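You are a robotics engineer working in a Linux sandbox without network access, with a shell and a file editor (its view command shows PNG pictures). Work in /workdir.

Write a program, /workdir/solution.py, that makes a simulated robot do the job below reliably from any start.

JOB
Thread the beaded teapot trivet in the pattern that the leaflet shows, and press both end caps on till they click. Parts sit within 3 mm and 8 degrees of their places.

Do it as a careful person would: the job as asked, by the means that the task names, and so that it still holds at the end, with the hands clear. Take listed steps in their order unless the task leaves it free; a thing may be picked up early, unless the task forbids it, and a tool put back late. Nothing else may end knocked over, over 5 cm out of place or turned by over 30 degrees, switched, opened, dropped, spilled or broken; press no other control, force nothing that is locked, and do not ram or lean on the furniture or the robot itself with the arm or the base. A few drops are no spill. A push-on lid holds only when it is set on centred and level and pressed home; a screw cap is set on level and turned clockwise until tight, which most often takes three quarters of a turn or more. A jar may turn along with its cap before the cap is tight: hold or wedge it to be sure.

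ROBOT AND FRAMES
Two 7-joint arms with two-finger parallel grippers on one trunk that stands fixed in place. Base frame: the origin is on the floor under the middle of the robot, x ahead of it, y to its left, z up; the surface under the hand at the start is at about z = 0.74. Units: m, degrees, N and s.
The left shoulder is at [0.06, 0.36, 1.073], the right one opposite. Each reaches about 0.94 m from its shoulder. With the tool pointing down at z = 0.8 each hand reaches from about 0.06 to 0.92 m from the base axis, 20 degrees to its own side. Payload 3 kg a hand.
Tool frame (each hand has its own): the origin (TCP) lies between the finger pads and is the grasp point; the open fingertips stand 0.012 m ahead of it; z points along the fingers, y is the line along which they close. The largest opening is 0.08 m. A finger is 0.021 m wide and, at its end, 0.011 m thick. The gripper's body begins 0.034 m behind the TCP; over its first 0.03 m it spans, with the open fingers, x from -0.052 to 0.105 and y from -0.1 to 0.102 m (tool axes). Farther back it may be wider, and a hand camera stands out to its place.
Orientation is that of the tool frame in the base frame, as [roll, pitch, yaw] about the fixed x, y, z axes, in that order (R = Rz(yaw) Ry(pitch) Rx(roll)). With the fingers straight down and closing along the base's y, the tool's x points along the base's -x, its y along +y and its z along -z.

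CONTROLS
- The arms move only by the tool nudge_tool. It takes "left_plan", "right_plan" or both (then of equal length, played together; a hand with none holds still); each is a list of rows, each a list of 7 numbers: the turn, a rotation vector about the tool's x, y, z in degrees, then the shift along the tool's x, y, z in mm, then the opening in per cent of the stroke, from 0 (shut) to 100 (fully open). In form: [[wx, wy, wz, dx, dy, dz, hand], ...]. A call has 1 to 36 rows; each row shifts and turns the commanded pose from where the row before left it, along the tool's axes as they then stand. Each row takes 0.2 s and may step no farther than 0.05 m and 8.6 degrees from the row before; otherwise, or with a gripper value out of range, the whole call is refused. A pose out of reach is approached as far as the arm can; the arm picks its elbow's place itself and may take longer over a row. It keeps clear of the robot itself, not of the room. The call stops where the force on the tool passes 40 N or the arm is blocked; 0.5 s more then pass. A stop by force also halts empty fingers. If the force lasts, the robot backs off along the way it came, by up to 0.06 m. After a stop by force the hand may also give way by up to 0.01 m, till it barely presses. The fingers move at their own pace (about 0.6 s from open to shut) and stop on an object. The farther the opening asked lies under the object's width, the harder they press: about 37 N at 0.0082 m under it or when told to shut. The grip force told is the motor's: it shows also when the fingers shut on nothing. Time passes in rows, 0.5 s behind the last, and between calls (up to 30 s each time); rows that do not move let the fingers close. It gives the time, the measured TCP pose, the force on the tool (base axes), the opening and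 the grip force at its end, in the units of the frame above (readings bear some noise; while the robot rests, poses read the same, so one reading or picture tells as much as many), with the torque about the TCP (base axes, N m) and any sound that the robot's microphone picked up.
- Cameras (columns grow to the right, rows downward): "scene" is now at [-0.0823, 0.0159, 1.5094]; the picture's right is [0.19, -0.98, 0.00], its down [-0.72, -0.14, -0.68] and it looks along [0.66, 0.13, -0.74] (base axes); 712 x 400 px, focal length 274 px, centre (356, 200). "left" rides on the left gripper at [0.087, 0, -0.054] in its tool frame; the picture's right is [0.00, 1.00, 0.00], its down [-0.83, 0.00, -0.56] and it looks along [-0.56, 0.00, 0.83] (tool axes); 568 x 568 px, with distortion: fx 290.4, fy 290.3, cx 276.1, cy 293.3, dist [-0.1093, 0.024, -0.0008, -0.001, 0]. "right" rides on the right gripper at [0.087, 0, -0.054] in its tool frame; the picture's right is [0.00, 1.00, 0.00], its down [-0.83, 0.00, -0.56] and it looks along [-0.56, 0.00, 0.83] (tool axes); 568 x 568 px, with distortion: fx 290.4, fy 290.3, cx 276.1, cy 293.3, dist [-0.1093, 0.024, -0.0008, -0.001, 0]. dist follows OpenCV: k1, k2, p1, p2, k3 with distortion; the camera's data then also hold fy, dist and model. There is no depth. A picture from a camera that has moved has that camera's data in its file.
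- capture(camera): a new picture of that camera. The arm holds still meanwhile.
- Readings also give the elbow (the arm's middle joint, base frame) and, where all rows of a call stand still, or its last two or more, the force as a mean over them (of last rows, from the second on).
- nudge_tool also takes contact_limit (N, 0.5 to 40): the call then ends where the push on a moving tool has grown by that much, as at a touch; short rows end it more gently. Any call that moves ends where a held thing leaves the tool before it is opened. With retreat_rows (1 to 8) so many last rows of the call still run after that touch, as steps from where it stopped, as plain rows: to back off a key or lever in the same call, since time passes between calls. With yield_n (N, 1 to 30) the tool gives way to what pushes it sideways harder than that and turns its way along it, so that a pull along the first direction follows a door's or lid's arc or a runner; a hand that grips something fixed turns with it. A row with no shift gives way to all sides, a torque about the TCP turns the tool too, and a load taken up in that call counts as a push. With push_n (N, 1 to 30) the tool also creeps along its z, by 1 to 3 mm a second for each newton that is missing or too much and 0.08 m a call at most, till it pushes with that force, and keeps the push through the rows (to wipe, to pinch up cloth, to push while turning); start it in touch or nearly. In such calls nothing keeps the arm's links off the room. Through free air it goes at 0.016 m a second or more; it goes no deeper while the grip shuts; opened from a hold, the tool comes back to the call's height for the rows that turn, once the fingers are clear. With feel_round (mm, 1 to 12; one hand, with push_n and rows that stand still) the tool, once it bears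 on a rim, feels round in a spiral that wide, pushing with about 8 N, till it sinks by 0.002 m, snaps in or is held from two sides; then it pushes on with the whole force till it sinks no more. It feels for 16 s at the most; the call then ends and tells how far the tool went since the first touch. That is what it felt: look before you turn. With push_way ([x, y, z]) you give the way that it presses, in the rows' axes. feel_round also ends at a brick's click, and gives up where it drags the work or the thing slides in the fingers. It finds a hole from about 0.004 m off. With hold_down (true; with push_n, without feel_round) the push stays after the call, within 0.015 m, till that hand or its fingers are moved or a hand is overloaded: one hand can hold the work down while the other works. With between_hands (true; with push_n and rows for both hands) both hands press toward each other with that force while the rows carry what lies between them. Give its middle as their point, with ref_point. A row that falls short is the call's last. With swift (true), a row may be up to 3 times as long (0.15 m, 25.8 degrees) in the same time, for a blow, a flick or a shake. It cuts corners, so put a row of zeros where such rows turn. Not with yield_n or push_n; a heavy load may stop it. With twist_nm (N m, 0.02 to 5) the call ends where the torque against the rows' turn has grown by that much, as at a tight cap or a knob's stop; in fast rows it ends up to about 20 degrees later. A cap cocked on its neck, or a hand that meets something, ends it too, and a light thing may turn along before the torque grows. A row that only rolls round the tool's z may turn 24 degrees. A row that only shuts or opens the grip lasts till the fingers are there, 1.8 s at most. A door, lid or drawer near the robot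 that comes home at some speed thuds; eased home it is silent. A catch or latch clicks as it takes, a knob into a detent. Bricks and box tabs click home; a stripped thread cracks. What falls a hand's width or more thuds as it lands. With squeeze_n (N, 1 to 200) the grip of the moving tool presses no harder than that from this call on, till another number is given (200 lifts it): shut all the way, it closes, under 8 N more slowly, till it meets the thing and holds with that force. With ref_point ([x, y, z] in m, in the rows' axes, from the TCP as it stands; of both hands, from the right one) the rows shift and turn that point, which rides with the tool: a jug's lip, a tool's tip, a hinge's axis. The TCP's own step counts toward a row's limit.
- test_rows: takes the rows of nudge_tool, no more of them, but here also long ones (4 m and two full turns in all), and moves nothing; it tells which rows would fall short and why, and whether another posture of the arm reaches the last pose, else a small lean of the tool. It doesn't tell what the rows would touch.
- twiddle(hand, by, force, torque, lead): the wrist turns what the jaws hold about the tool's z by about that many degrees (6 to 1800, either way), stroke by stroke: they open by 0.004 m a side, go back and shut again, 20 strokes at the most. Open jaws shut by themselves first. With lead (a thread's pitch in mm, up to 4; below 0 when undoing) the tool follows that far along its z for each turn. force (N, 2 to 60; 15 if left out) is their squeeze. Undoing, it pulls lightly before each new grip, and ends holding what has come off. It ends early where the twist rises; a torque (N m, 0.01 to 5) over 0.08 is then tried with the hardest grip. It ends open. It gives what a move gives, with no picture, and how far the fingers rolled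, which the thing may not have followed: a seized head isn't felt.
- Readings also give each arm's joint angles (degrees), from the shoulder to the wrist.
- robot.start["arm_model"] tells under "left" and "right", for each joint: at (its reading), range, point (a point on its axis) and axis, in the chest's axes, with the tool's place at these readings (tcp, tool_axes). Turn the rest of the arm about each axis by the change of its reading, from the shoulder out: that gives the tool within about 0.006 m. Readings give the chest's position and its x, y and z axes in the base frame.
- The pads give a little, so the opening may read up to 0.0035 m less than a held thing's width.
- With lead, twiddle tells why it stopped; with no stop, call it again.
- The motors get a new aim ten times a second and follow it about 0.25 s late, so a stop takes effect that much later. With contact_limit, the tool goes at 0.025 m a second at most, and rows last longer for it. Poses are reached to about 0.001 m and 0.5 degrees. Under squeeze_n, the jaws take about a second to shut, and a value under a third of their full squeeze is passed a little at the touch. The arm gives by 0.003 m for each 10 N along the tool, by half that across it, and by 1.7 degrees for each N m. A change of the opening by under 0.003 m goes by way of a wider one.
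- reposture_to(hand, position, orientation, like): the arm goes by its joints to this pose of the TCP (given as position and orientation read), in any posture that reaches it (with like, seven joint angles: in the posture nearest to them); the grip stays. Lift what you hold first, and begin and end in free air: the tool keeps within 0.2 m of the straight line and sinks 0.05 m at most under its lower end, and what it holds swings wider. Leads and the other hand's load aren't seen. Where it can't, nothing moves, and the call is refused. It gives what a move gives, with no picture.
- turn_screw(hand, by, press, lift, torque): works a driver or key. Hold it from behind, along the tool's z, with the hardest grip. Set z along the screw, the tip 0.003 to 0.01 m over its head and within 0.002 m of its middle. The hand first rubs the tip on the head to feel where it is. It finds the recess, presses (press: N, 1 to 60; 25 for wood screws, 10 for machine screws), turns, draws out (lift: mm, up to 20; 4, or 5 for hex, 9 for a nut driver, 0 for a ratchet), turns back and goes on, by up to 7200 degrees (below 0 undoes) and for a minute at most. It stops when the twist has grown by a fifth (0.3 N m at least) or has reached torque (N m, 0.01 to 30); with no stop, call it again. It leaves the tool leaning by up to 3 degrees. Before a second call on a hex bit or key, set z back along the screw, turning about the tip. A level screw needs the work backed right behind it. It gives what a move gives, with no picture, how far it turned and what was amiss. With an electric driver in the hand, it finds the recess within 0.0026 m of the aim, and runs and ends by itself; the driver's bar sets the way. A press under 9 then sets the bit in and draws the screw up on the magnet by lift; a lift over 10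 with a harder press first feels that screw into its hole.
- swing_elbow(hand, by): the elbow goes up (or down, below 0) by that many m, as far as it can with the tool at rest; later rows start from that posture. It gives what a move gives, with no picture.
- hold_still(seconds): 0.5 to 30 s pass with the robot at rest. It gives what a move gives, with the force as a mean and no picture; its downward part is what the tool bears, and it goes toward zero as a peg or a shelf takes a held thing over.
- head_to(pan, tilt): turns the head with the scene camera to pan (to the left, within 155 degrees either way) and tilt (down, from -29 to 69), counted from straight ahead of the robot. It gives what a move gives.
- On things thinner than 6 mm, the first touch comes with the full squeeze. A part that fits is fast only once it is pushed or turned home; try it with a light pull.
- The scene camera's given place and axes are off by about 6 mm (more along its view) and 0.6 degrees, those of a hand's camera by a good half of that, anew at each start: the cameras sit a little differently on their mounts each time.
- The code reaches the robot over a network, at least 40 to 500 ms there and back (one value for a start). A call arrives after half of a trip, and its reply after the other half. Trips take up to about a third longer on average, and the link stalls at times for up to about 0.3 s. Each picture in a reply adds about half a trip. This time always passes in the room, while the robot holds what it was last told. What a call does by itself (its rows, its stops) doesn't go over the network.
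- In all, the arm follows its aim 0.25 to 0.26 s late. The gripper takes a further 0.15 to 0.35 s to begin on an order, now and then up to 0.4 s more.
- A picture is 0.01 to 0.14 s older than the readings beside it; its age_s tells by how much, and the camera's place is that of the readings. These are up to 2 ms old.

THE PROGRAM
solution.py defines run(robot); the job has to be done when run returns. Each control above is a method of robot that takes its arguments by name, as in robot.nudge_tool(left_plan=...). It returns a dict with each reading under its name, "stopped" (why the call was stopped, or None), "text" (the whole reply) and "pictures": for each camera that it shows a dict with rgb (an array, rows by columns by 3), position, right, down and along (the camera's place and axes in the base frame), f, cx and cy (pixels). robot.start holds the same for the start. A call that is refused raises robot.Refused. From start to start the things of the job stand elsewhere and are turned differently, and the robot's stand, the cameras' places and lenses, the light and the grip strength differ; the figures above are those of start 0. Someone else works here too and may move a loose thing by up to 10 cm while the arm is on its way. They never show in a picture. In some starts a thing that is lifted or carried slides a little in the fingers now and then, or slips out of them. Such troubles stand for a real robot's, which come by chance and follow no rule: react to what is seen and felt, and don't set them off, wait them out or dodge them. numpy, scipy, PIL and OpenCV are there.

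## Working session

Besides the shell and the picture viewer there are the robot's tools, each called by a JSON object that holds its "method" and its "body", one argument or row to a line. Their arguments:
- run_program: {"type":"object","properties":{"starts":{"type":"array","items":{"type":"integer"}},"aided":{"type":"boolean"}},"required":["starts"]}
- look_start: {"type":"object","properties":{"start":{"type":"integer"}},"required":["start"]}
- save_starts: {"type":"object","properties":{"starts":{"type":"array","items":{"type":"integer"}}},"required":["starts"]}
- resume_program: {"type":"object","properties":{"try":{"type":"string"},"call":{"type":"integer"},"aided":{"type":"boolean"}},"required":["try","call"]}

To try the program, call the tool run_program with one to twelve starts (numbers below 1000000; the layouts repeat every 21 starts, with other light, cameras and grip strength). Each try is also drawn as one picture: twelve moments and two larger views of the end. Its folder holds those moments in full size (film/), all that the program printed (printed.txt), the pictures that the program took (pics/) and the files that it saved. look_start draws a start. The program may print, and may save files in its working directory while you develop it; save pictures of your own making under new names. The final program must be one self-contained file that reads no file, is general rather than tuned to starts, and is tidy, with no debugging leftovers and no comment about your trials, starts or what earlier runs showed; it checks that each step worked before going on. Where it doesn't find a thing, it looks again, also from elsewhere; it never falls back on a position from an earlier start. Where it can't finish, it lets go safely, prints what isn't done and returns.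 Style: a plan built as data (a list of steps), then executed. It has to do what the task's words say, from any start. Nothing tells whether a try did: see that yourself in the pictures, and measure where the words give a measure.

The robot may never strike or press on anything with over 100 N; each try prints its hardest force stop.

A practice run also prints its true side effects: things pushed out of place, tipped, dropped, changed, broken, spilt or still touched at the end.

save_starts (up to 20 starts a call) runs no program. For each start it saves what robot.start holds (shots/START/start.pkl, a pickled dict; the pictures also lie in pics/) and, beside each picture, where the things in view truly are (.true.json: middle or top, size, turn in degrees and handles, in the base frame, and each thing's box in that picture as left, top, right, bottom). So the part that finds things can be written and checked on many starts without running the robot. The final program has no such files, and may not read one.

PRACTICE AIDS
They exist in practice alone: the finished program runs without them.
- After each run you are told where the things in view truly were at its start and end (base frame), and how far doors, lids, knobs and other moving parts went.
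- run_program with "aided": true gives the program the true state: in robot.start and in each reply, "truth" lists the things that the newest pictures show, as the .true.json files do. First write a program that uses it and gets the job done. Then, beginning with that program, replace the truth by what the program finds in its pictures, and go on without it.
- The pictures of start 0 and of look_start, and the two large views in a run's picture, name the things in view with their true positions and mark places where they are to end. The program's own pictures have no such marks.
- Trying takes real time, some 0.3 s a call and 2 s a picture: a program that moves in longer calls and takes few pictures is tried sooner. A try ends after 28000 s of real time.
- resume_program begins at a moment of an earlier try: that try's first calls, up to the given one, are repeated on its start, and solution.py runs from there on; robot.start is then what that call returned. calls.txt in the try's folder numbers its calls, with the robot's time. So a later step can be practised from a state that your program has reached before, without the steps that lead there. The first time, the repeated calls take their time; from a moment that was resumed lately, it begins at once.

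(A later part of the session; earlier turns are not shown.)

```bash
cd /workdir; cat src/g_grip.py
```

```text
# ---------------------------------------------------------------- choosing grips and places

LEANS = np.array(list(product((0, -8, 8, -15, 15, -22, 22, -28, 28, 36, 44), (0, -7, 7, -14, 14))), float)
YAWS = np.arange(-200.0, 111.0, 10.0)  # of the left hand; the right hand's are their mirror image
THREAD_YAW = -90.0
IMPOSSIBLE = 50.0
FINGER_SPARES = ((0.014, 0.0), (0.007, 0.5))  # how much wider than a part the fingers open, and the cost
LIFTS = (0, 0.0015, 0.003, 0.005)
CARRY_STEP, CLIMB_STEP = 0.015, 0.022
ANY_ELBOW, ELBOW_UP = (-30, 0, 30), (-3, 3)
LYING_TOP = 0.780
# The wrist as rounded slabs: whether one turns with the hand, from where to where it runs along the arm and
# along the wrist's hinge (toward the robot's middle), and half its thickness.
WRIST_SHAPES = [(True, (0.0, 0.088), (-0.056, 0.046), 0.050), (False, (-0.10, 0.0), (0.030, 0.132), 0.049),
                (False, (-0.30, -0.13), (-0.060, 0.110), 0.058)]
BOX_CORNERS = np.array(list(product((0, 1), repeat=3)))


@dataclass(eq=False)
class Grip:
    """Where a hand takes a part or sets it down, and from what height above that it may come fast."""
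    arm: Arm
    pose: np.ndarray
    opening: float
    cost: float
    hover: float = 0.06

    @property
    def above(self):
        return shifted(self.pose, UP * self.hover)

    @property
    def leans(self):
        return np.abs(self.pose[4:]).max() > 3


def room_above_floor(world, poses, boxes):
    """How far the hand could sink before it is too near the board or the table; or go on before the leaflet."""
    corners = boxes[:, BOX_CORNERS, np.arange(3)].reshape(-1, 3)
    points = poses[:, None, :3] + corners @ tool_axes(poses).transpose(0, 2, 1)
    floor = np.where(on_board(world.board, points, -0.001), BOARD_Z, TABLE_Z) + np.where(corners[:, 2] > 0, 0.0012, 0.004)
    return np.minimum(points[..., 2] - floor, world.board[0] + LEAFLET_X - 0.005 - points[..., 0]).min(1)


def room_for_boxes(poses, boxes, obstacles):
    """How far boxes that ride with the hand stay clear of spheres."""
    if len(poses) > 64:
        return np.concatenate([room_for_boxes(half, boxes, obstacles) for half in np.array_split(poses, 2)])
    obstacles = obstacles[np.linalg.norm(obstacles[:, None, :3] - poses[:, :3], axis=-1).min(1) < 0.22]
    local = ((obstacles[:, :3] - poses[:, None, :3]) @ tool_axes(poses)).astype(np.float32)
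    room = np.ones(len(poses))
    for low, high in boxes.astype(np.float32):
        outside = np.maximum(np.maximum(low - local, local - high), 0)
        gaps = np.sqrt(np.einsum("nmi,nmi->nm", outside, outside)) - obstacles[:, 3]
        room = np.minimum(room, gaps.min(1, initial=1.0))
    return room


def room_for_wrist(arm, poses, obstacles, swivel):
    """How far the wrist and the forearm stay clear of spheres, and above all that lies on the board."""
    wrist, forearm, outward = arm.posture(poses, swivel)
    inward = arm.side * np.cross(tool_axes(poses)[..., 2], outward)
    tall = obstacles[obstacles[:, 2] + obstacles[:, 3] > LYING_TOP]
    offsets = tall[:, :3] - wrist[:, None]
    room = wrist[:, 2] + np.minimum(0.132 * inward[:, 2], -0.056 * inward[:, 2]) - 0.05 - LYING_TOP
    for in_hand, (start, end), (outer, inner), radius in WRIST_SHAPES:
        way = outward if in_hand else forearm
        along, aside, off = (dot(offsets, axis[:, None]) for axis in (way, inward, np.cross(way, inward)))
        radial = np.maximum(np.hypot(along - along.clip(start, end), off) - radius, 0)
        room = np.minimum(room, (np.hypot(radial, aside - aside.clip(outer, inner)) - tall[:, 3]).min(1))
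    return room


def room_for_arm(arm, poses, boxes, obstacles, swivels=ANY_ELBOW):
    """How far the hand and the arm stay clear of spheres, with the elbow swung aside by any of these angles."""
    return np.min([room_for_boxes(poses, boxes, obstacles)]
                  + [room_for_wrist(arm, poses, obstacles, swivel) for swivel in swivels], axis=0)


@dataclass
class Site:
    """What a hand has to mind round a part of some width.  Its body must also keep off the spheres `own`."""
    world: World
    arm: Arm
    width: float
    obstacles: np.ndarray
    swivels: tuple = ELBOW_UP
    own: np.ndarray = field(default_factory=lambda: np.zeros((0, 4)))
    spares: tuple = FINGER_SPARES
    leniency: float = 0.0

    def in_reach(self, poses):
        return self.arm.reaches(poses, -self.leniency) & self.arm.reaches(shifted(poses, UP * 0.17), -self.leniency)

    def strain(self, poses, opening):
        """What it costs that poses leave little room or reach; more than IMPOSSIBLE where they leave none."""
        boxes = hand_boxes(opening, self.width)
        hand = np.minimum(room_for_boxes(poses, boxes, self.obstacles), room_for_boxes(poses, boxes[6:], self.own))
        wrist = np.min([room_for_wrist(self.arm, poses, self.obstacles, swivel) for swivel in self.swivels], axis=0)
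        reach = self.arm.max_span - self.arm.joints(poses)[1]
        rooms = np.column_stack([hand, wrist, reach, room_above_floor(self.world, poses, boxes)])
        lack = np.maximum(-rooms - self.leniency, 0).sum(1)
        return np.maximum((0.004, 0.012, 0.012, 0) - rooms, 0) @ (500, 120, 60, 0) + 3000 * lack + IMPOSSIBLE * (lack > 0)

    def best(self, poses, costs):
        """The cheapest of these poses that the arm reaches with room for its open fingers, or None."""
        order = np.argsort(costs)
        order = order[self.in_reach(poses[order])]
        best = Grip(self.arm, None, 0.0, IMPOSSIBLE)
        for spare, extra in self.spares:
            for batch in np.array_split(order, len(order) // 48 + 1):
                if not len(batch) or costs[batch[0]] + extra >= best.cost:
                    break
                total = costs[batch] + extra + self.strain(poses[batch], self.width + spare)
                if total.min() < best.cost:
                    best = Grip(self.arm, poses[batch[total.argmin()]], self.width + spare, total.min())
        if best.pose is None:
            return None
        boxes = hand_boxes(best.opening)
        while best.hover < 0.15 and room_for_arm(self.arm, best.above[None], boxes, self.obstacles, self.swivels)[0] < 0.007:
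            best.hover += 0.03
        return best


def tilts_after(part, axes):
    """For hands with these axes round a part: its tilt once the hand has taken each of the leans."""
    ups = tool_axes(np.column_stack([np.zeros((len(LEANS), 4)), LEANS]))[:, 2]
    cosines = (part.axes[:, 2] @ axes) @ ups.T
    return np.degrees(np.arccos(np.clip(cosines if part.kind is CAP else np.abs(cosines), -1, 1)))


def awkwardness(world, arm, poses):
    """What it costs that the hand is turned and leans, that the arm is parked, and that such grips have failed."""
    costs = np.abs(poses[:, 3:] - (arm.side * THREAD_YAW, 0, 0)) @ (0.003, 0.02, 0.04) + 0.4 * arm.parked
    for earlier in (grip for grip in world.failed if grip.arm is arm):
        costs += 2 * np.exp(-np.sum(((poses - earlier.pose) / (0.015, 0.015, 0.015, 25, 25, 25)) ** 2, axis=1))
    return costs


def bar_grips(site, bar, may_lean):
    """Poses of a hand across a bar, with their costs."""
    way = bar.axes[:, 0]
    yaws = np.degrees(np.arctan2(way[1], way[0])) + np.arange(-360, 361, 180)
    pitches = np.unique(LEANS[:, 0]) if may_lean else (0,)
    rolls = (0,) if bar.centre[2] > BOARD_Z + 0.002 or not may_lean else (0, -5, 5, -9, 9, -13, 13)
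    offsets = np.unique(np.outer((0, 0.02, 0.04, 0.055, 0.066, 0.073) if may_lean else (0, 0.02), (1, -1)))
    yaw, pitch, roll, offset, lift = np.array(list(product(yaws, pitches, rolls, offsets, (*LIFTS, 0.007) if any(rolls) else LIFTS))).T
    poses = np.column_stack([bar.centre + offset[:, None] * way + lift[:, None] * UP, yaw, pitch, roll])
    poses[:, :3] -= (0.014 - bar.upright_size / 2) * tool_axes(poses)[..., 2]
    return poses, (20 if may_lean else 50) * np.abs(offset) + 200 * lift + awkwardness(site.world, site.arm, poses)


def round_grips(site, part, may_lean):
    """Poses of a hand round a bead or cap, with their costs.  Leaning ones are bred from the best of a draw."""
    depth = 0.0055 if part.kind is CAP else 0.003

    def grips(choices):
        """A choice is yaw, pitch and roll, and where the part's middle lies on the pads."""
        poses = np.column_stack([np.tile(part.centre, (len(choices), 1)), choices[:, :3] * (site.arm.side, 1, 1)])
        axes = tool_axes(poses)
        poses[:, :3] -= choices[:, 3:4] * axes[..., 0] + choices[:, 4:] * axes[..., 2]
        brink = np.maximum(np.abs(choices[:, 3:]) - (0.005, 0.0085), 0).sum(1)
        return poses, (200 * np.hypot(choices[:, 3], choices[:, 4] - depth) + 500 * brink + awkwardness(site.world, site.arm, poses)
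                       + 0.04 * tilts_after(part, axes)[:, LEANS[:, 1] == 0].min(1))

    upright = np.array([(yaw, 0, 0, 0, depth + lift) for yaw, lift in product(YAWS, LIFTS) if depth + lift < 0.0086])
    if not may_lean:
        return grips(upright)
    random = np.random.default_rng(len(site.world.failed))
    low, high = np.array([(-200, -30, -22, -0.007, depth), (110, 55, 22, 0.007, 0.013)])
    choices = np.vstack([upright, random.uniform(low, high, (20000, 5))])
    for spread in (0.08, 0.04, 0.02, 0.01, 0.005):
        choices = choices[site.in_reach(grips(choices)[0])][:1500]
        if not len(choices):
            break
        poses, costs = grips(choices)
        choices = choices[np.argsort(costs + site.strain(poses, site.width + FINGER_SPARES[-1][0]))[:40]]
        offspring = choices + random.normal(0, spread, (14, *choices.shape)) * (high - low)
        choices = np.vstack([choices, *offspring.clip(low, high)])
    return grips(np.vstack([upright, choices]))


def thread_pose(world, arm, step, held, height):
    """The pose that has a held part over its place on the rods, with the hand at this height."""
    pose = np.array([0, 0, 0, arm.side * THREAD_YAW + world.frame[2], 0, 0])
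    pose[:3] = world.seated(step).centre - tool_axes(pose) @ held
    return at_height(pose, height)


def threading_arms(world, arms):
    """The arms that reach all the rods with ease."""
    poses = np.array([[*rod_point(world.frame, rod, z), 0, 0, 0] for rod in (0, 3) for z in (0.868, TRAVEL_Z)])
    able = [arm for arm in arms if arm.reaches(poses + [0, 0, 0, arm.side * THREAD_YAW, 0, 0], spare=0.02).all()]
    return able or [min(arms, key=lambda arm: np.linalg.norm(arm.shoulder[:2] - world.frame[:2]))]


def site_of(world, arm, part, obstacles):
    site = Site(world, arm, part.grip_width, obstacles)
    if part.kind.shape == "bar":
        site.own = part.spheres(0.001)
    return site


def choose_grip(world, arms, part, obstacles, may_lean):
    """The best grip of any of these arms on a part, or None.  A bar on its side has to be tipped over first."""
    if part.kind.shape == "bar" and part.tilt > 60:
        return None
    best = None
    for leaning in (False, True)[:1 + may_lean]:
        sites = [site_of(world, arm, part, obstacles) for arm in arms]
        grips = [site.best(*(bar_grips if part.kind.shape == "bar" else round_grips)(site, part, leaning)) for site in sites]
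        best = min(filter(None, grips), key=lambda grip: grip.cost, default=None)
        if best is not None and best.cost < 1.5 and part.is_upright:
            break
    return best


def direct_grip(world, arms, part, obstacles):
    """A grip with which a part can go straight on to the rods, or None."""
    return choose_grip(world, threading_arms(world, arms), part, obstacles, False) if part.is_upright else None


def in_the_way(world, arms, part):
    """The loose part that most hinders the best grip on a part; None if no grip is to be had anyway."""
    grip = choose_grip(world, arms, part, world.obstacles(None, loose=False), True)
    if grip is None:
        return None
    boxes = hand_boxes(grip.opening, part.grip_width)
    return min(world.without(part).parts, key=lambda other: room_for_boxes(grip.pose[None], boxes, other.spheres(0))[0], default=None)


def same_grip(world, grip, before, part):
    """A grip that was chosen for a part as it was seen before, on that part as it is seen now; or None."""
    turn = 0.0
    if part.kind.shape == "bar":
        turn = np.degrees(np.arcsin(np.cross(before.axes[:, 0], part.axes[:, 0])[2] * np.sign(before.axes[:, 0] @ part.axes[:, 0])))
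    offset = Rotation.from_euler("z", turn, degrees=True).apply(grip.pose[:3] - before.centre)
    site = site_of(world, grip.arm, part, world.obstacles(part))
    site.leniency = 0.001
    return site.best(np.array([[*(part.centre + offset), *(grip.pose[3:] + (turn, 0, 0))]]), np.zeros(1))


def fingertip_poses(points, angles, fingers):
    """Poses with these angles in which the lowest edge of one open finger (1 or -1) is at these points."""
    poses = np.column_stack([points, angles])
    axes = tool_axes(poses)
    tips = np.column_stack([-0.0085 * np.sign(axes[:, 2, 0].round(3)), fingers * (STROKE / 2 + 0.006), np.full(len(poses), FINGERTIP)])
    return shifted(poses, -np.einsum("nij,nj->ni", axes, tips))


def choose_touch(world, arms, tips, costs, shift, avoid=np.zeros((0, 4))):
    """The best pose of an open hand with a fingertip at one of these points, from which it can shift; or None."""
    obstacles, touches = world.obstacles(None), []
    for arm in arms:
        choices = np.array(list(product(range(len(tips)), arm.side * YAWS, range(-28, 45, 4), (0,), (1, -1))))
        number = choices[:, 0].astype(int)
        poses = fingertip_poses(tips[number], choices[:, 1:4], choices[:, 4])
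        site = Site(world, arm, STROKE, obstacles, spares=((0.0, 0.0),))
        keep = site.in_reach(poses) & site.in_reach(shifted(poses, shift))
        if keep.any():
            poses, total = poses[keep], costs[number[keep]] + awkwardness(world, arm, poses[keep])
            total += sum(site.strain(shifted(poses, shift * share), STROKE) for share in (0.5, 1))
            site.obstacles = np.concatenate([obstacles, avoid])
            touches.append(site.best(poses, total))
    return min(filter(None, touches), key=lambda touch: touch.cost, default=None)


def pushed(bar, offset, shift):
    """How a bar comes to lie when it is pushed sideways at some distance from its middle."""
    way = bar.axes[:, 0]
    turned = unit(way + shift * offset / (offset ** 2 + BAR_LENGTH ** 2 / 12))
    centre = bar.centre + offset * (way - turned) + shift - UP * (bar.upright_size - bar.kind.height) / 2
    return Part(bar.kind, centre, bar_axes(turned))


def choose_push(world, arms, bar):
    """Where a finger goes down beside a bar, its shift from there, and how the bar will lie; or None.

    A flat bar is slid toward the nearer shoulder.  One on its side is tipped over, by a push near its top.
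    """
    world = world.without(bar)
    obstacles = world.obstacles(None)
    standing = obstacles[obstacles[:, 2] > BOARD_Z + 0.001]
    tree, sideways, options = KDTree(standing[:, :2]), unit(np.cross(UP, bar.axes[:, 0])), []
    shoulder = min((arm.shoulder for arm in arms), key=lambda place: np.linalg.norm(place - bar.centre))
    way = sideways * np.sign(sideways @ (shoulder - bar.centre))
    flat = bar.tilt < 30
    for offset, way in product(np.linspace(-0.06, 0.06, 7), (way,) if flat else (way, -way)):
        for length in np.arange(0.02, 0.081, 0.02) if flat else (0.02,):
            moved = pushed(bar, offset * flat, length * way)
            distance, nearest = tree.query(moved.spheres(0)[:, :2])
            if (distance - standing[nearest, 3]).min() < 0.005 or not on_board(world.board, moved.centre, 0.01):
                break
            grip = choose_grip(world, arms, moved, obstacles, True)
            cost = 20 * np.linalg.norm(shoulder - moved.centre) + 10 * (length + abs(offset)) + (grip.cost if grip else 8)
            options.append((cost, offset, way, (length + 0.004) * way + UP * (0.0 if flat else 0.008), moved))
    for _, offset, way, shift, moved in sorted(options, key=lambda option: option[0]):
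        gaps, heights = np.array(list(product((0.006, 0.010, 0.015), (0.003, 0.006) if flat else (0.014,)))).T
        tips = bar.centre + offset * bar.axes[:, 0] - (gaps[:, None] + bar.grip_width / 2) * way
        tips[:, 2] = BOARD_Z + heights
        if touch := choose_touch(world, arms, tips, 100 * (gaps + heights), shift, bar.spheres(0)):
            return touch, shift, moved
    return None


def choose_lane(world, arms, part):
    """The arm that sweeps a part along the gap behind the board, and from where to where.

    A round part goes to the place before a shoulder; a bar, till its end is past the board's right corner.
    """
    is_bar = part.kind.shape == "bar"
    arm = arms[1] if is_bar or part.centre[1] < 0 else arms[0]
    goal = world.board[1] - BOARD_HALF[1] + 0.035 if is_bar else np.clip(arm.shoulder[1], *(world.board[1] + (-0.38, 0.38)))
    start, end = (np.array([part.centre[0] + 0.004, y - arm.side * (part.size[0] / 2 + room), TABLE_Z + 0.009])
                  for y, room in ((part.centre[1], 0.028), (goal, 0.011)))
    return arm, start, end


def choose_stick(world, arm, bars):
    """One of these bars, and a slanting grip at its end that makes it a stick to reach out with; or None."""
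    options = []
    for bar in bars:
        site = site_of(world, arm, bar, world.obstacles(bar))
        poses, costs = bar_grips(site, bar, True)
        ahead = dot(bar.centre - poses[:, :3], tool_axes(poses)[..., 0])
        usable = (poses[:, 4] > 30) & (poses[:, 5] == 0) & (ahead > 0.036) & (ahead < 0.053)
        if grip := site.best(poses[usable], costs[usable]):
            options.append((bar, grip))
    return min(options, key=lambda option: option[1].cost, default=None)


def choose_sweep(world, arm, stick, start, end):
    """The pose that has the low edge of a held bar's free end at a point, and lets it go on to another; or None."""
    way, face = (axis * np.sign(axis[2]) for axis in stick.axes[:, ::2].T)
    tip = stick.centre + way * BAR_LENGTH / 2 + face * stick.kind.height / 2
    turn, pitch = np.array(list(product(range(-35, 36, 5), range(0, 23, 2)))).T
    poses = np.column_stack([np.tile(start, (len(turn), 1)), arm.side * (turn - 180), pitch, 0 * turn])
    axes = tool_axes(poses)
    poses[:, :3] -= axes @ tip
    site = Site(world, arm, stick.kind.width, world.obstacles(None), (-15, 0, 15), spares=((0.0, 0.0),))
    costs = 0.03 * np.abs(turn - 5) + 0.05 * pitch + IMPOSSIBLE * ((axes @ way)[:, 2] > -0.37)
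    for share in np.linspace(0.2, 1, 5):
        later = shifted(poses, share * (end - start))
        costs += site.strain(later, site.width) / 5 + IMPOSSIBLE * ~site.in_reach(later)
    return site.best(poses, costs)


def carried(held, pose):
    """A part that is given in the tool frame, with the hand at this pose."""
    axes = tool_axes(pose)
    return Part(held.kind, pose[:3] + axes @ held.centre, axes @ held.axes)


def choose_spot(world, arms, arm, held, avoid=()):
    """Where and how to set a held part down, as upright as can be and easy to take from there; or None."""
    obstacles = np.concatenate([world.obstacles(None, finished=True), spheres(avoid, 0.03)])
    tree = KDTree(obstacles[:, :2])
    spots = plane_grid(world.board - BOARD_HALF + 0.03, world.board + BOARD_HALF - 0.029, 0.0, 0.015).reshape(-1, 3)
    on_side = held.grip_width_in_hand != held.kind.width
    tilts = tilts_after(Part(held.kind, held.centre, held.axes[:, [0, 2, 1]]) if on_side else held, np.eye(3)) + 0.05 * np.abs(LEANS[:, 1])
    reach = np.linspace(-1, 1, 9)[:, None] * (BAR_LENGTH / 2 - 0.008) if held.kind.shape == "bar" else np.zeros((1, 1))
    for number in np.argsort(tilts)[:12]:
        poses, costs = [], []
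        for yaw in arm.side * YAWS[2::3]:
            if held.kind.shape == "bar":
                yaw = round(yaw / 30) * 30
            pose = np.array([0, 0, 0, yaw, *LEANS[number]])
            part = carried(held, pose)
            points = (spots[:, None] + reach * part.axes[:, 0])[..., :2]
            distance, nearest = tree.query(points)
            free = (distance - obstacles[nearest, 3]).min(1) - held.kind.width / 2
            edge = (BOARD_HALF - np.abs(points - world.board)).min((1, 2))
            place = spots - part.centre + UP * (BOARD_Z + part.upright_size / 2 + 0.003)
            cost = (30 * np.maximum(0.03 - free, 0) + 15 * np.maximum(0.09 - edge, 0) + 0.002 * abs(yaw - arm.pose[3])
                    + 2 * np.linalg.norm(place[:, :2] - arm.pose[:2], axis=1))
            usable = (free > 0.008) & (edge > 0.025)
            poses.append(np.column_stack([place, np.tile(pose[3:], (len(place), 1))])[usable])
            costs.append(cost[usable])
        poses, costs = np.concatenate(poses), np.concatenate(costs)
        lying = poses[:, :3] + tool_axes(poses) @ held.centre
        handy = np.any([other.reaches(np.column_stack([lying, np.tile([other.side * THREAD_YAW, 0, 0], (len(lying), 1))]), 0.025)
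                        for other in threading_arms(world, arms)], axis=0)
        costs += 5 * ~handy
        if tilts[number] > 20 or on_side:  # it has to be turned further, so the hand needs room to lean
            costs += 15 * np.maximum(0.25 - np.linalg.norm(lying[:, :2] - world.frame[:2], axis=1), 0)
            costs += 15 * np.maximum(np.min([np.linalg.norm(lying - other.shoulder, axis=1) for other in arms], axis=0) - 0.72, 0)
        fallback = None
        for _ in range(25):
            spot = Site(world, arm, held.grip_width_in_hand, obstacles, ANY_ELBOW).best(poses, costs)
            if spot is None:
                break
            part = carried(held, spot.pose)
            part.axes = bar_axes(unit(part.axes[:, 0] * [1, 1, 0])) if held.kind.shape == "bar" else np.eye(3)
            again = direct_grip(world, arms, part, obstacles)
            if again is not None and again.cost < 1.6:
                return spot
            fallback = fallback or spot
            keep = (np.linalg.norm(poses[:, :3] - spot.pose[:3], axis=1) > 0.025) | (np.abs(poses[:, 3] - spot.pose[3]) > 100)
            poses, costs = poses[keep], costs[keep]
        if fallback is not None:
            return fallback
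    return None


def routes(world, arm, goal):
    """Tracks to a pose: straight; nearer the shoulder, where the hand can turn; and round either end of the rods."""
    start = arm.pose
    options = [[start, *(shifted(pose, pull * arm.inward(pose)) for pose in (start, goal)), goal]
               for pull in (0.0, 0.03, 0.06, 0.10, 0.15)]
    lanes = (start[1], *(world.frame[1] + np.outer((1, -1), (0.14, 0.17, 0.20)).ravel()))
    for y, share, (first, second) in product(lanes, (0.0, 0.35, 0.7, 1.0), ((goal, goal), (start, goal), (start, start))):
        clear = start if share else shifted(start, (-0.012, 0, 0))
        entry = np.array([clear[0] + share * (goal[0] - clear[0]), y, *first[2:]])
        exits = (np.array([goal[0] - short, y, *second[2:]]) for short in (0.0, 0.03, 0.06))
        options += [[start, clear, entry, pose, goal] for pose in islice(filter(lambda pose: arm.reaches(pose, 0.002), exits), 1)]
    for corners in map(np.array, options):
        changes = np.diff(corners, axis=0)
        counts = np.ceil(np.maximum(np.hypot(*changes[:, :2].T) / CARRY_STEP, np.abs(changes[:, 3:]).sum(1) / 7.5))
        yield np.vstack([np.linspace(corner, corner + change, int(count), endpoint=False)
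                         for corner, change, count in zip(corners, changes, counts)] + [goal])


def raised(world, arm, track, boxes, obstacles, levels):
    """The way along a track on the lowest levels at which the arm and its load, the last box, pass all obstacles."""
    rows, needed = np.arange(len(track)), np.full(len(track), levels[0])
    margin = np.minimum(0.002 * (rows + 1), 0.008)
    for level, higher in zip(levels, levels[1:]):
        poses = at_height(track, level)
        free = (room_for_arm(arm, poses, boxes, obstacles) > margin) & (room_above_floor(world, poses, boxes[:-1]) > 0)
        needed[~free] = higher
    needed[-1] = track[-1, 2] if track[-1, 2] > 0.89 else max(needed[-1], track[-1, 2])
    track = at_height(track, (needed - CLIMB_STEP * np.abs(rows[:, None] - rows)).max(1, keepdims=True))
    return np.vstack([arm.line_to(track[0], CLIMB_STEP)[:-1], track, track[-1]])


def risk_of_loss(world, arm, kind, path):
    """What it costs that a part would roll off the table if it slipped on a path, or that the arm falls short."""
    offsets = path[:, :2] - world.board
    behind_jig = (offsets[:, 0] > JIG_PLACE[0] + JIG_HALF[0]) & (np.abs(offsets[:, 1]) < JIG_HALF[1])
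    to_edge = np.minimum(BOARD_HALF[0] + offsets[:, 0] + 0.06 * behind_jig, BOARD_HALF[1] - offsets[:, 1])
    roll = (0.03 + 0.8 * np.maximum(path[:, 2] - LYING_TOP, 0)) * (0.4 if kind.shape == "bar" else 1.0)
    short = ~arm.reaches(path, spare=-0.003, least_bend=5)
    return np.sum(np.exp(-(np.maximum(to_edge, 0) / roll) ** 2) + 0.03 + IMPOSSIBLE * short)


def low_path(world, arm, held, goal, lowest):
    """Poses that take a held part to a pose: slowly, as low as can be, and where it stays on the table if it slips."""
    half = np.abs(held.axes) @ held.size / 2
    droop = 0.01 + 0.4 * (half[0] + abs(held.centre[0])) if held.kind.shape == "bar" else 0.002
    boxes = np.concatenate([hand_boxes(arm.gap), [[held.centre - half, held.centre + half + droop * UP]]])
    rods, obstacles = world.standing([], 0)[::2], world.obstacles(None)

    def risk(path):
        return risk_of_loss(world, arm, held.kind, path)

    def rough_risk(track):
        return risk(raised(world, arm, track, boxes, rods, np.maximum(lowest, (0.0, 0.88, 0.92))))

    tracks = sorted(routes(world, arm, goal), key=rough_risk)[:4]
    path = min((raised(world, arm, track, boxes, obstacles, np.arange(lowest, 1.0, 0.01)) for track in tracks), key=risk)
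    note('path', len(path), round(risk(path), 2), np.round(path[::3, :3] * 1000).astype(int).tolist())
    return path
```

```bash
cd /workdir; cat src/b_view.py src/c_round.py
```

```text
# ---------------------------------------------------------------- cameras

CAMERA_PLACE = np.array([0.087, 0.0, -0.054])
CAMERA_AXES = nearest_rotation(np.column_stack([[0, 1, 0], [-0.8271, 0, -0.5621], [-0.5621, 0, 0.8271]]))
TINT_SPREAD = np.array([0.17, 0.11, 0.45])


class View:
    """One picture with its camera.  `mount` corrects how a hand's camera really sits."""

    def __init__(self, picture, mount=None, gap=0.08):
        self.rgb = picture["rgb"].astype(np.float32)
        self.focal = np.array([picture["f"], picture.get("fy", picture["f"])])
        self.centre = np.array([picture["cx"], picture["cy"]])
        self.dist = np.array(picture.get("dist", np.zeros(5)), float)
        self.given_axes = nearest_rotation(np.column_stack([picture[k] for k in ("right", "down", "along")]))
        self.given_place = np.array(picture["position"], float)
        self.tool_axes = self.given_axes @ CAMERA_AXES.T
        self.tool_place = self.given_place - self.tool_axes @ CAMERA_PLACE
        self.name = uuid4()
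        self.gap = gap
        self.blockers = []
        self.tints = None
        self.set_mount(np.zeros(6) if mount is None else mount)

    def set_mount(self, mount):
        self.axes = self.given_axes @ Rotation.from_rotvec(mount[:3]).as_matrix()
        self.place = self.given_place + self.given_axes @ mount[3:]

    def pixels(self, points):
        """Pixels of points, and whether each lies in the picture."""
        local = (points - self.place) @ self.axes
        depth = np.maximum(local[..., 2], 1e-4)
        x, y = local[..., 0] / depth, local[..., 1] / depth
        r2 = np.minimum(x * x + y * y, 9.0)
        k1, k2, p1, p2, k3 = self.dist
        scale = 1 + r2 * (k1 + r2 * (k2 + r2 * k3))
        u = self.focal[0] * (x * scale + 2 * p1 * x * y + p2 * (r2 + 2 * x * x)) + self.centre[0]
        v = self.focal[1] * (y * scale + p1 * (r2 + 2 * y * y) + 2 * p2 * x * y) + self.centre[1]
        rows, columns = self.rgb.shape[:2]
        inside = (u > 1) & (u < columns - 2) & (v > 1) & (v < rows - 2)
        return np.stack([u, v], -1), inside

    def sample(self, image, points):
        """The image's values where the points appear."""
        uv, _ = self.pixels(points)
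        flat = np.clip(uv, -9, 9999).reshape(-1, 2).astype(np.float32)
        count = len(flat)
        flat = np.pad(flat, ((0, 512 - count % 512), (0, 0))).reshape(-1, 512, 2)
        values = cv2.remap(image, flat, None, cv2.INTER_LINEAR, borderMode=cv2.BORDER_REPLICATE)
        return values.reshape(-1, *image.shape[2:])[:count].reshape(uv.shape[:-1] + image.shape[2:])

    def to_tool(self, points):
        return (points - self.tool_place) @ self.tool_axes

    def from_tool(self, points):
        return points @ self.tool_axes.T + self.tool_place

    def sees(self, points):
        """Whether points lie in the picture, with neither the hand nor the trivet in front of them."""
        clear = self.pixels(points)[1]
        for box in hand_boxes(self.gap)[:7]:
            clear = clear & ~crosses_box(self.to_tool(self.place), self.to_tool(points), box)
        for box in self.blockers:
            clear = clear & ~crosses_box(self.place, points, box)
        return clear

    def teal(self):
        hsv = cv2.cvtColor(cv2.GaussianBlur(self.rgb, (0, 0), 1.0) / 255, cv2.COLOR_RGB2HSV)
        hue, saturation, value = np.moveaxis(hsv, -1, 0)
        return ((hue > 140) & (hue < 215) & (saturation > 0.14) & (value > 0.14)).astype(np.float32)

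    def balance(self, board, reference=None):
        """Turns the colours into tints against the board's colour, which it returns."""
        grid = plane_grid(board - BOARD_HALF, board + BOARD_HALF, BOARD_Z, 0.006)
        grid = grid[self.pixels(grid)[1] & (self.sample(self.teal(), grid) > 0.9)]
        if len(grid) > 30 or reference is None:
            reference = np.median(self.sample(self.rgb, grid), axis=0) if len(grid) else self.rgb.mean((0, 1))
        red, green, blue = np.moveaxis(np.log((cv2.GaussianBlur(self.rgb, (0, 0), 0.7) + 4) / (reference + 4)), -1, 0)
        self.tints = np.dstack([red - green, blue - green, green]).astype(np.float32)
        return reference


def likeness(tints, kind):
    """How much tints look like a kind of part, from 0 to 1."""
    return np.exp(-0.5 * np.sum(((tints - kind.tint) / TINT_SPREAD) ** 2, axis=-1)).astype(np.float32)


def find_board(views, step):
    """The middle of the teal work board, or None."""
    grid = plane_grid((0.2, -0.8), (1.2, 0.9), BOARD_Z, step)
    teal, seen = np.zeros(grid.shape[:2]), np.zeros(grid.shape[:2])
    for view in views:
        inside = view.pixels(grid)[1]
        teal += inside * view.sample(view.teal(), grid)
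        seen += inside
    share = np.minimum(2.5 * teal / np.maximum(seen, 1), 1)
    size = np.round(2 * BOARD_HALF / step).astype(int)
    cover = cv2.blur(np.where(seen > 0, share, 0.5), (size[1], size[0]), borderType=cv2.BORDER_CONSTANT)
    best = np.unravel_index(cover.argmax(), cover.shape)
    return grid[best][:2] - (1 - size % 2) * step / 2 if cover[best] > 0.6 else None
# ---------------------------------------------------------------- seeing beads and caps


def edge_strength(colours, per_pixel):
    """Contrast per pixel along the last but one axis, with a change of hue counted double."""
    slope = np.gradient(colours, axis=-2) * per_pixel
    grey = slope.mean(-1, keepdims=True)
    return np.sqrt(grey[..., 0] ** 2 + 4 * np.sum((slope - grey) ** 2, axis=-1))


def fit_circle(view, centre, normal, radius, slack, roughness):
    """Fits a circle in a plane to the picture's edges: its middle, its radius, and the share of it that shows."""
    spokes = 60
    pixel = np.linalg.norm(centre - view.place) / view.focal[0]
    angle = np.arange(spokes) * 2 * np.pi / spokes
    design = np.column_stack([np.cos(angle), np.sin(angle), np.ones(spokes)])
    index = np.arange(spokes)
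    tolerance = max(0.4 * pixel, roughness)
    for band in (max(slack, 3 * pixel), max(0.1 * radius, 2.5 * pixel)):
        radii = radius + np.arange(-band, band + pixel / 8, pixel / 4)
        colours = view.sample(view.rgb, centre + circle(normal, spokes)[:, None] * np.maximum(radii, 0)[:, None])
        colours = cv2.GaussianBlur(colours, (0, 0), sigmaX=2.0, sigmaY=0.6, borderType=cv2.BORDER_REPLICATE)
        edge = edge_strength(colours, 4)
        steps = np.linspace(-band, band, 21)
        trials = np.array(list(product(steps, steps, radius + steps[6:15])))
        trials = trials[np.hypot(trials[:, 0], trials[:, 1]) + np.abs(trials[:, 2] - radius) <= band]
        columns = np.round((trials @ design.T - radii[0]) / (pixel / 4)).astype(int).clip(0, len(radii) - 1)
        fit = trials[np.sqrt(edge)[index, columns].mean(1).argmax()]
        peak = (edge * np.exp(-((radii - (design @ fit)[:, None]) / (2 * pixel)) ** 2)).argmax(1)
        for _ in range(4):
            peak = peak.clip(1, len(radii) - 2)
            peak += np.argmax([edge[index, peak + k] for k in (-1, 0, 1)], axis=0) - 1
        peak = peak.clip(1, len(radii) - 2)
        before, top, after = (edge[index, peak + k] for k in (-1, 0, 1))
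        found = radii[peak] + np.clip(0.5 * (after - before) / (2 * top - before - after + 1e-6), -1, 1) * pixel / 4
        for _ in range(6):
            weight = np.minimum(top / 4, 1) / (1 + ((found - design @ fit) / tolerance) ** 2)
            fit = np.linalg.lstsq(design * weight[:, None], found * weight, rcond=None)[0]
        first, second = across(normal)
        centre, radius = centre + fit[0] * first + fit[1] * second, max(fit[2], pixel)
    return centre, radius, np.mean((np.abs(found - design @ fit) < 2 * tolerance) & (top > 1.5))


@dataclass
class Evidence:
    """What is kept of a sighting."""
    place: np.ndarray
    ray: np.ndarray
    distance: float
    worth: float


@dataclass
class Sighting:
    """A round part's outline in one picture: the way to its middle, and how far its size says it is."""
    kind: Kind
    view: View
    local_ray: np.ndarray
    distance: float
    support: float

    @property
    def ray(self):
        return self.view.axes @ self.local_ray

    @property
    def point(self):
        return self.view.place + self.ray * self.distance

    def miss(self, point):
        return np.linalg.norm(np.cross(point - self.view.place, self.ray))

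    def evidence(self):
        worth = 4 * (self.support - 0.7) * min(2 * blob_score(self.view, self.kind, self.point), 1)
        return Evidence(self.view.place, self.ray, self.distance, worth)

    def is_clear(self):
        rim = self.point + circle(self.ray, 12) * self.kind.width / 2
        return (self.support > 0.74 and self.view.sees(rim).mean() > 0.8
                and blob_score(self.view, self.kind, self.point) > 0.3)


def fit_outline(view, kind, centre, slack=0.0037):
    """Fits the outline of a bead or cap near where it is thought to be."""
    roughness = 0.0003 if kind is CAP else 0.00025
    centre, radius, support = fit_circle(view, centre, unit(centre - view.place), kind.width / 2, slack, roughness)
    distance = kind.width / 2 / np.sin(np.arctan(radius / np.linalg.norm(centre - view.place)))
    return Sighting(kind, view, unit(centre - view.place) @ view.axes, distance, support)


def blob_score(view, kind, centres):
    """How far parts at these places would have their colour just inside their outline and another outside."""
    outward = circle(unit(centres - view.place), 16) * kind.width / 2
    core, inner, outer = (view.sample(view.tints, centres[..., None, :] + outward * k) for k in (0.4, 0.78, 1.22))
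    change = 1 - np.exp(-0.5 * np.sum(((inner - outer) / (0.14, 0.12, 0.28)) ** 2, axis=-1))
    rim = np.sqrt(likeness(inner, kind)) * change
    return rim.mean(-1) * np.sqrt(np.sqrt(likeness(core, kind)).mean(-1))


def on_board(board, places, inset=0.0):
    return np.all(np.abs(places[..., :2] - board) < BOARD_HALF - inset, axis=-1)


def resting_height(kind, board, places):
    """The height of the middle of a round part that lies at these places."""
    return np.where(on_board(board, places, -0.003), BOARD_Z + kind.height / 2, TABLE_Z + kind.width / 2)


def peaks(places, score, least, apart):
    """The best places in turn, each well apart from the better ones."""
    while len(places) and score.max() > least:
        place = places[score.argmax()]
        yield place
        keep = np.linalg.norm(places - place, axis=1) > apart
        places, score = places[keep], score[keep]


def search_grid(view, board, step, reach=0.40):
    """Places on the board and on the table round it that a picture shows from near enough."""
    grid = plane_grid(board - BOARD_HALF - (0.01, 0.14), board + BOARD_HALF + (0.12, 0.12), BOARD_Z, step)
    return grid[(np.linalg.norm(grid - view.place, axis=-1) < reach) & view.pixels(grid)[1]]


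def find_round_parts(view, board, taken, kinds=ROUND_KINDS):
    """All beads and caps that one picture shows.  `taken` tells of places where none can lie."""
    grid = search_grid(view, board, 0.0025)
    grid[:, 2] = resting_height(RED, board, grid)
    found = []
    for kind in kinds:
        places = grid[view.sample(cv2.GaussianBlur(likeness(view.tints, kind), (0, 0), 4), grid) > 0.2]
        places = places[view.sees(places) & ~taken(places)]
        for place in peaks(places, blob_score(view, kind, places), 0.3, 0.016):
            sighting = fit_outline(view, kind, place)
            if abs(sighting.distance / np.linalg.norm(place - view.place) - 1) < 0.12 and sighting.is_clear():
                found.append(sighting)
    return found


def locate(kind, evidence, board):
    """Where the lines of sight meet, drawn toward the height at which the part would rest."""
    guess = on_plane(evidence[-1].place, evidence[-1].ray, BOARD_Z + 0.006)
    rows, values = [UP / 0.0015], [resting_height(kind, board, guess) / 0.0015]
    for seen in evidence:
        for side in across(seen.ray):
            rows.append(side / (0.002 * seen.distance))
            values.append(rows[-1] @ seen.place)
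        rows.append(seen.ray / (0.04 * seen.distance))
        values.append(rows[-1] @ (seen.place + seen.ray * seen.distance))
    return np.linalg.lstsq(np.array(rows), np.array(values), rcond=None)[0]


def hole_showing(kind, centre, view, ways):
    """For a hole that opens in each of these ways: how well the camera would see it, and how dark it is there."""
    depth, radius = (0.0078, 0.003) if kind is CAP else (0.0106, HOLE_RADIUS)
    mouths = centre + depth * ways
    inner, outer = (view.sample(view.tints[..., 2], mouths[:, None] + circle(ways, 12) * radius * k) for k in (0.6, 1.55))
    facing = np.clip(dot(ways, unit(view.place - mouths)) - 0.2, 0, 0.5)
    return facing * view.sees(mouths) * 0.2 / np.linalg.norm(centre - view.place), np.sort(outer - inner, axis=1)[:, :8].mean(1)


def bead_axis(kind, centre, views):
    """A bead's axis, and how well its hole shows."""
    weights, contrasts = np.swapaxes([hole_showing(kind, centre, view, sign * WAYS) for view in views for sign in (-1, 1)], 0, 1)
    score = np.sum(weights * contrasts, axis=0) / (weights.sum(0) + 0.2)
    weight = np.maximum(score - 0.8 * score.max(), 0) * (WAYS @ WAYS[score.argmax()] > 0.95)
    axis = unit(weight @ WAYS + 1e-9 * WAYS[score.argmax()])
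    return axis * np.sign(axis[2]), score.max()


def outline_misfit(view, centre, axes):
    """How badly a cap's outline against the board fits each of these axes."""
    count = 40
    angle = np.arange(count) * 2 * np.pi / count
    ring, radii = circle(unit(centre - view.place), count), np.arange(0.005, 0.0145, 0.0001)
    points = centre + ring[:, None] * radii[:, None]
    red = view.sample(view.tints[..., 0], points)
    inner, outer = np.median(red[:, :20]), red[:, -12:].mean(1, keepdims=True)
    share = np.maximum.accumulate(((red - outer) / np.maximum(inner - outer, 0.05))[:, ::-1], axis=1)
    seen = radii[0] + np.clip(3 * share - 1, 0, 1).sum(1) * 0.0001
    clear = (inner - outer[:, 0] > 0.4) & (np.abs(outer[:, 0]) < 0.2) & view.sees(points[:, -1])
    cosines = (axes @ ring.T)[..., None]
    extent = (cosines * CAP_PROFILE[:, 1] + np.sqrt(np.maximum(1 - cosines ** 2, 0)) * CAP_PROFILE[:, 0]).max(-1)
    expected = (extent[:, None] / np.maximum(np.cos(angle[:, None] - angle), 0.01)).min(-1)
    design = np.column_stack([np.ones(count), np.cos(angle), np.sin(angle)]) * clear[:, None]
    misses = (seen - expected) * clear
    return np.log1p(((misses - misses @ design @ np.linalg.pinv(design)) / 0.0002) ** 2).sum(1)


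def cap_axis(centre, views):
    """A cap's axis from its hole to its dome, and how much better that fits the pictures than upright does."""
    axes = np.vstack([UP, WAYS[WAYS[:, 2] < 0.75][::2]])
    misfit = np.zeros(len(axes))
    for view in views:
        middle = view.place + (ray := fit_outline(view, CAP, centre).ray) * (ray @ (centre - view.place))
        weight, contrast = hole_showing(CAP, middle, view, -axes)
        misfit += outline_misfit(view, middle, axes) + 40 * weight * (0.25 - np.clip(contrast, 0, 0.8))
    return axes[misfit.argmin()], misfit[0] - misfit.min()


def calibrate(sightings, board):
    """How a hand's camera sits on its mount, from beads on the board seen from several sides."""
    places, pairs = [], []
    for sighting in sightings:
        place = on_plane(sighting.view.place, sighting.ray, BOARD_Z + sighting.kind.height / 2)
        if sighting.kind is CAP or not on_board(board, place, 0.01):
            continue
        same = [i for i, (kind, p) in enumerate(places) if kind is sighting.kind and np.linalg.norm(p - place) < 0.022]
        if not same:
            places.append((sighting.kind, place))
        pairs.append((same[0] if same else len(places) - 1, sighting))
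    if len(pairs) - len(places) < 8:
        return None
    index = np.array([i for i, _ in pairs])
    axes = np.array([s.view.given_axes for _, s in pairs])
    origins = np.array([s.view.given_place for _, s in pairs])
    rays = np.array([s.local_ray for _, s in pairs])
    guess = np.array([place for _, place in places])

    def misses(values):
        mount, points = values[:6], guess + values[6:].reshape(-1, 3)
        local = np.einsum("nij,ni->nj", axes, points[index] - origins) - mount[3:]
        angles = np.cross(unit(local @ Rotation.from_rotvec(mount[:3]).as_matrix()), rays)
        return np.concatenate([angles.ravel() / 0.0008, values[8::3] / 0.0003, mount / 0.02])

    rough = least_squares(misses, np.zeros(6 + guess.size), loss="soft_l1", x_scale=1e-3).x
    return least_squares(misses, rough, loss="cauchy", x_scale=1e-3).x[:6]
```

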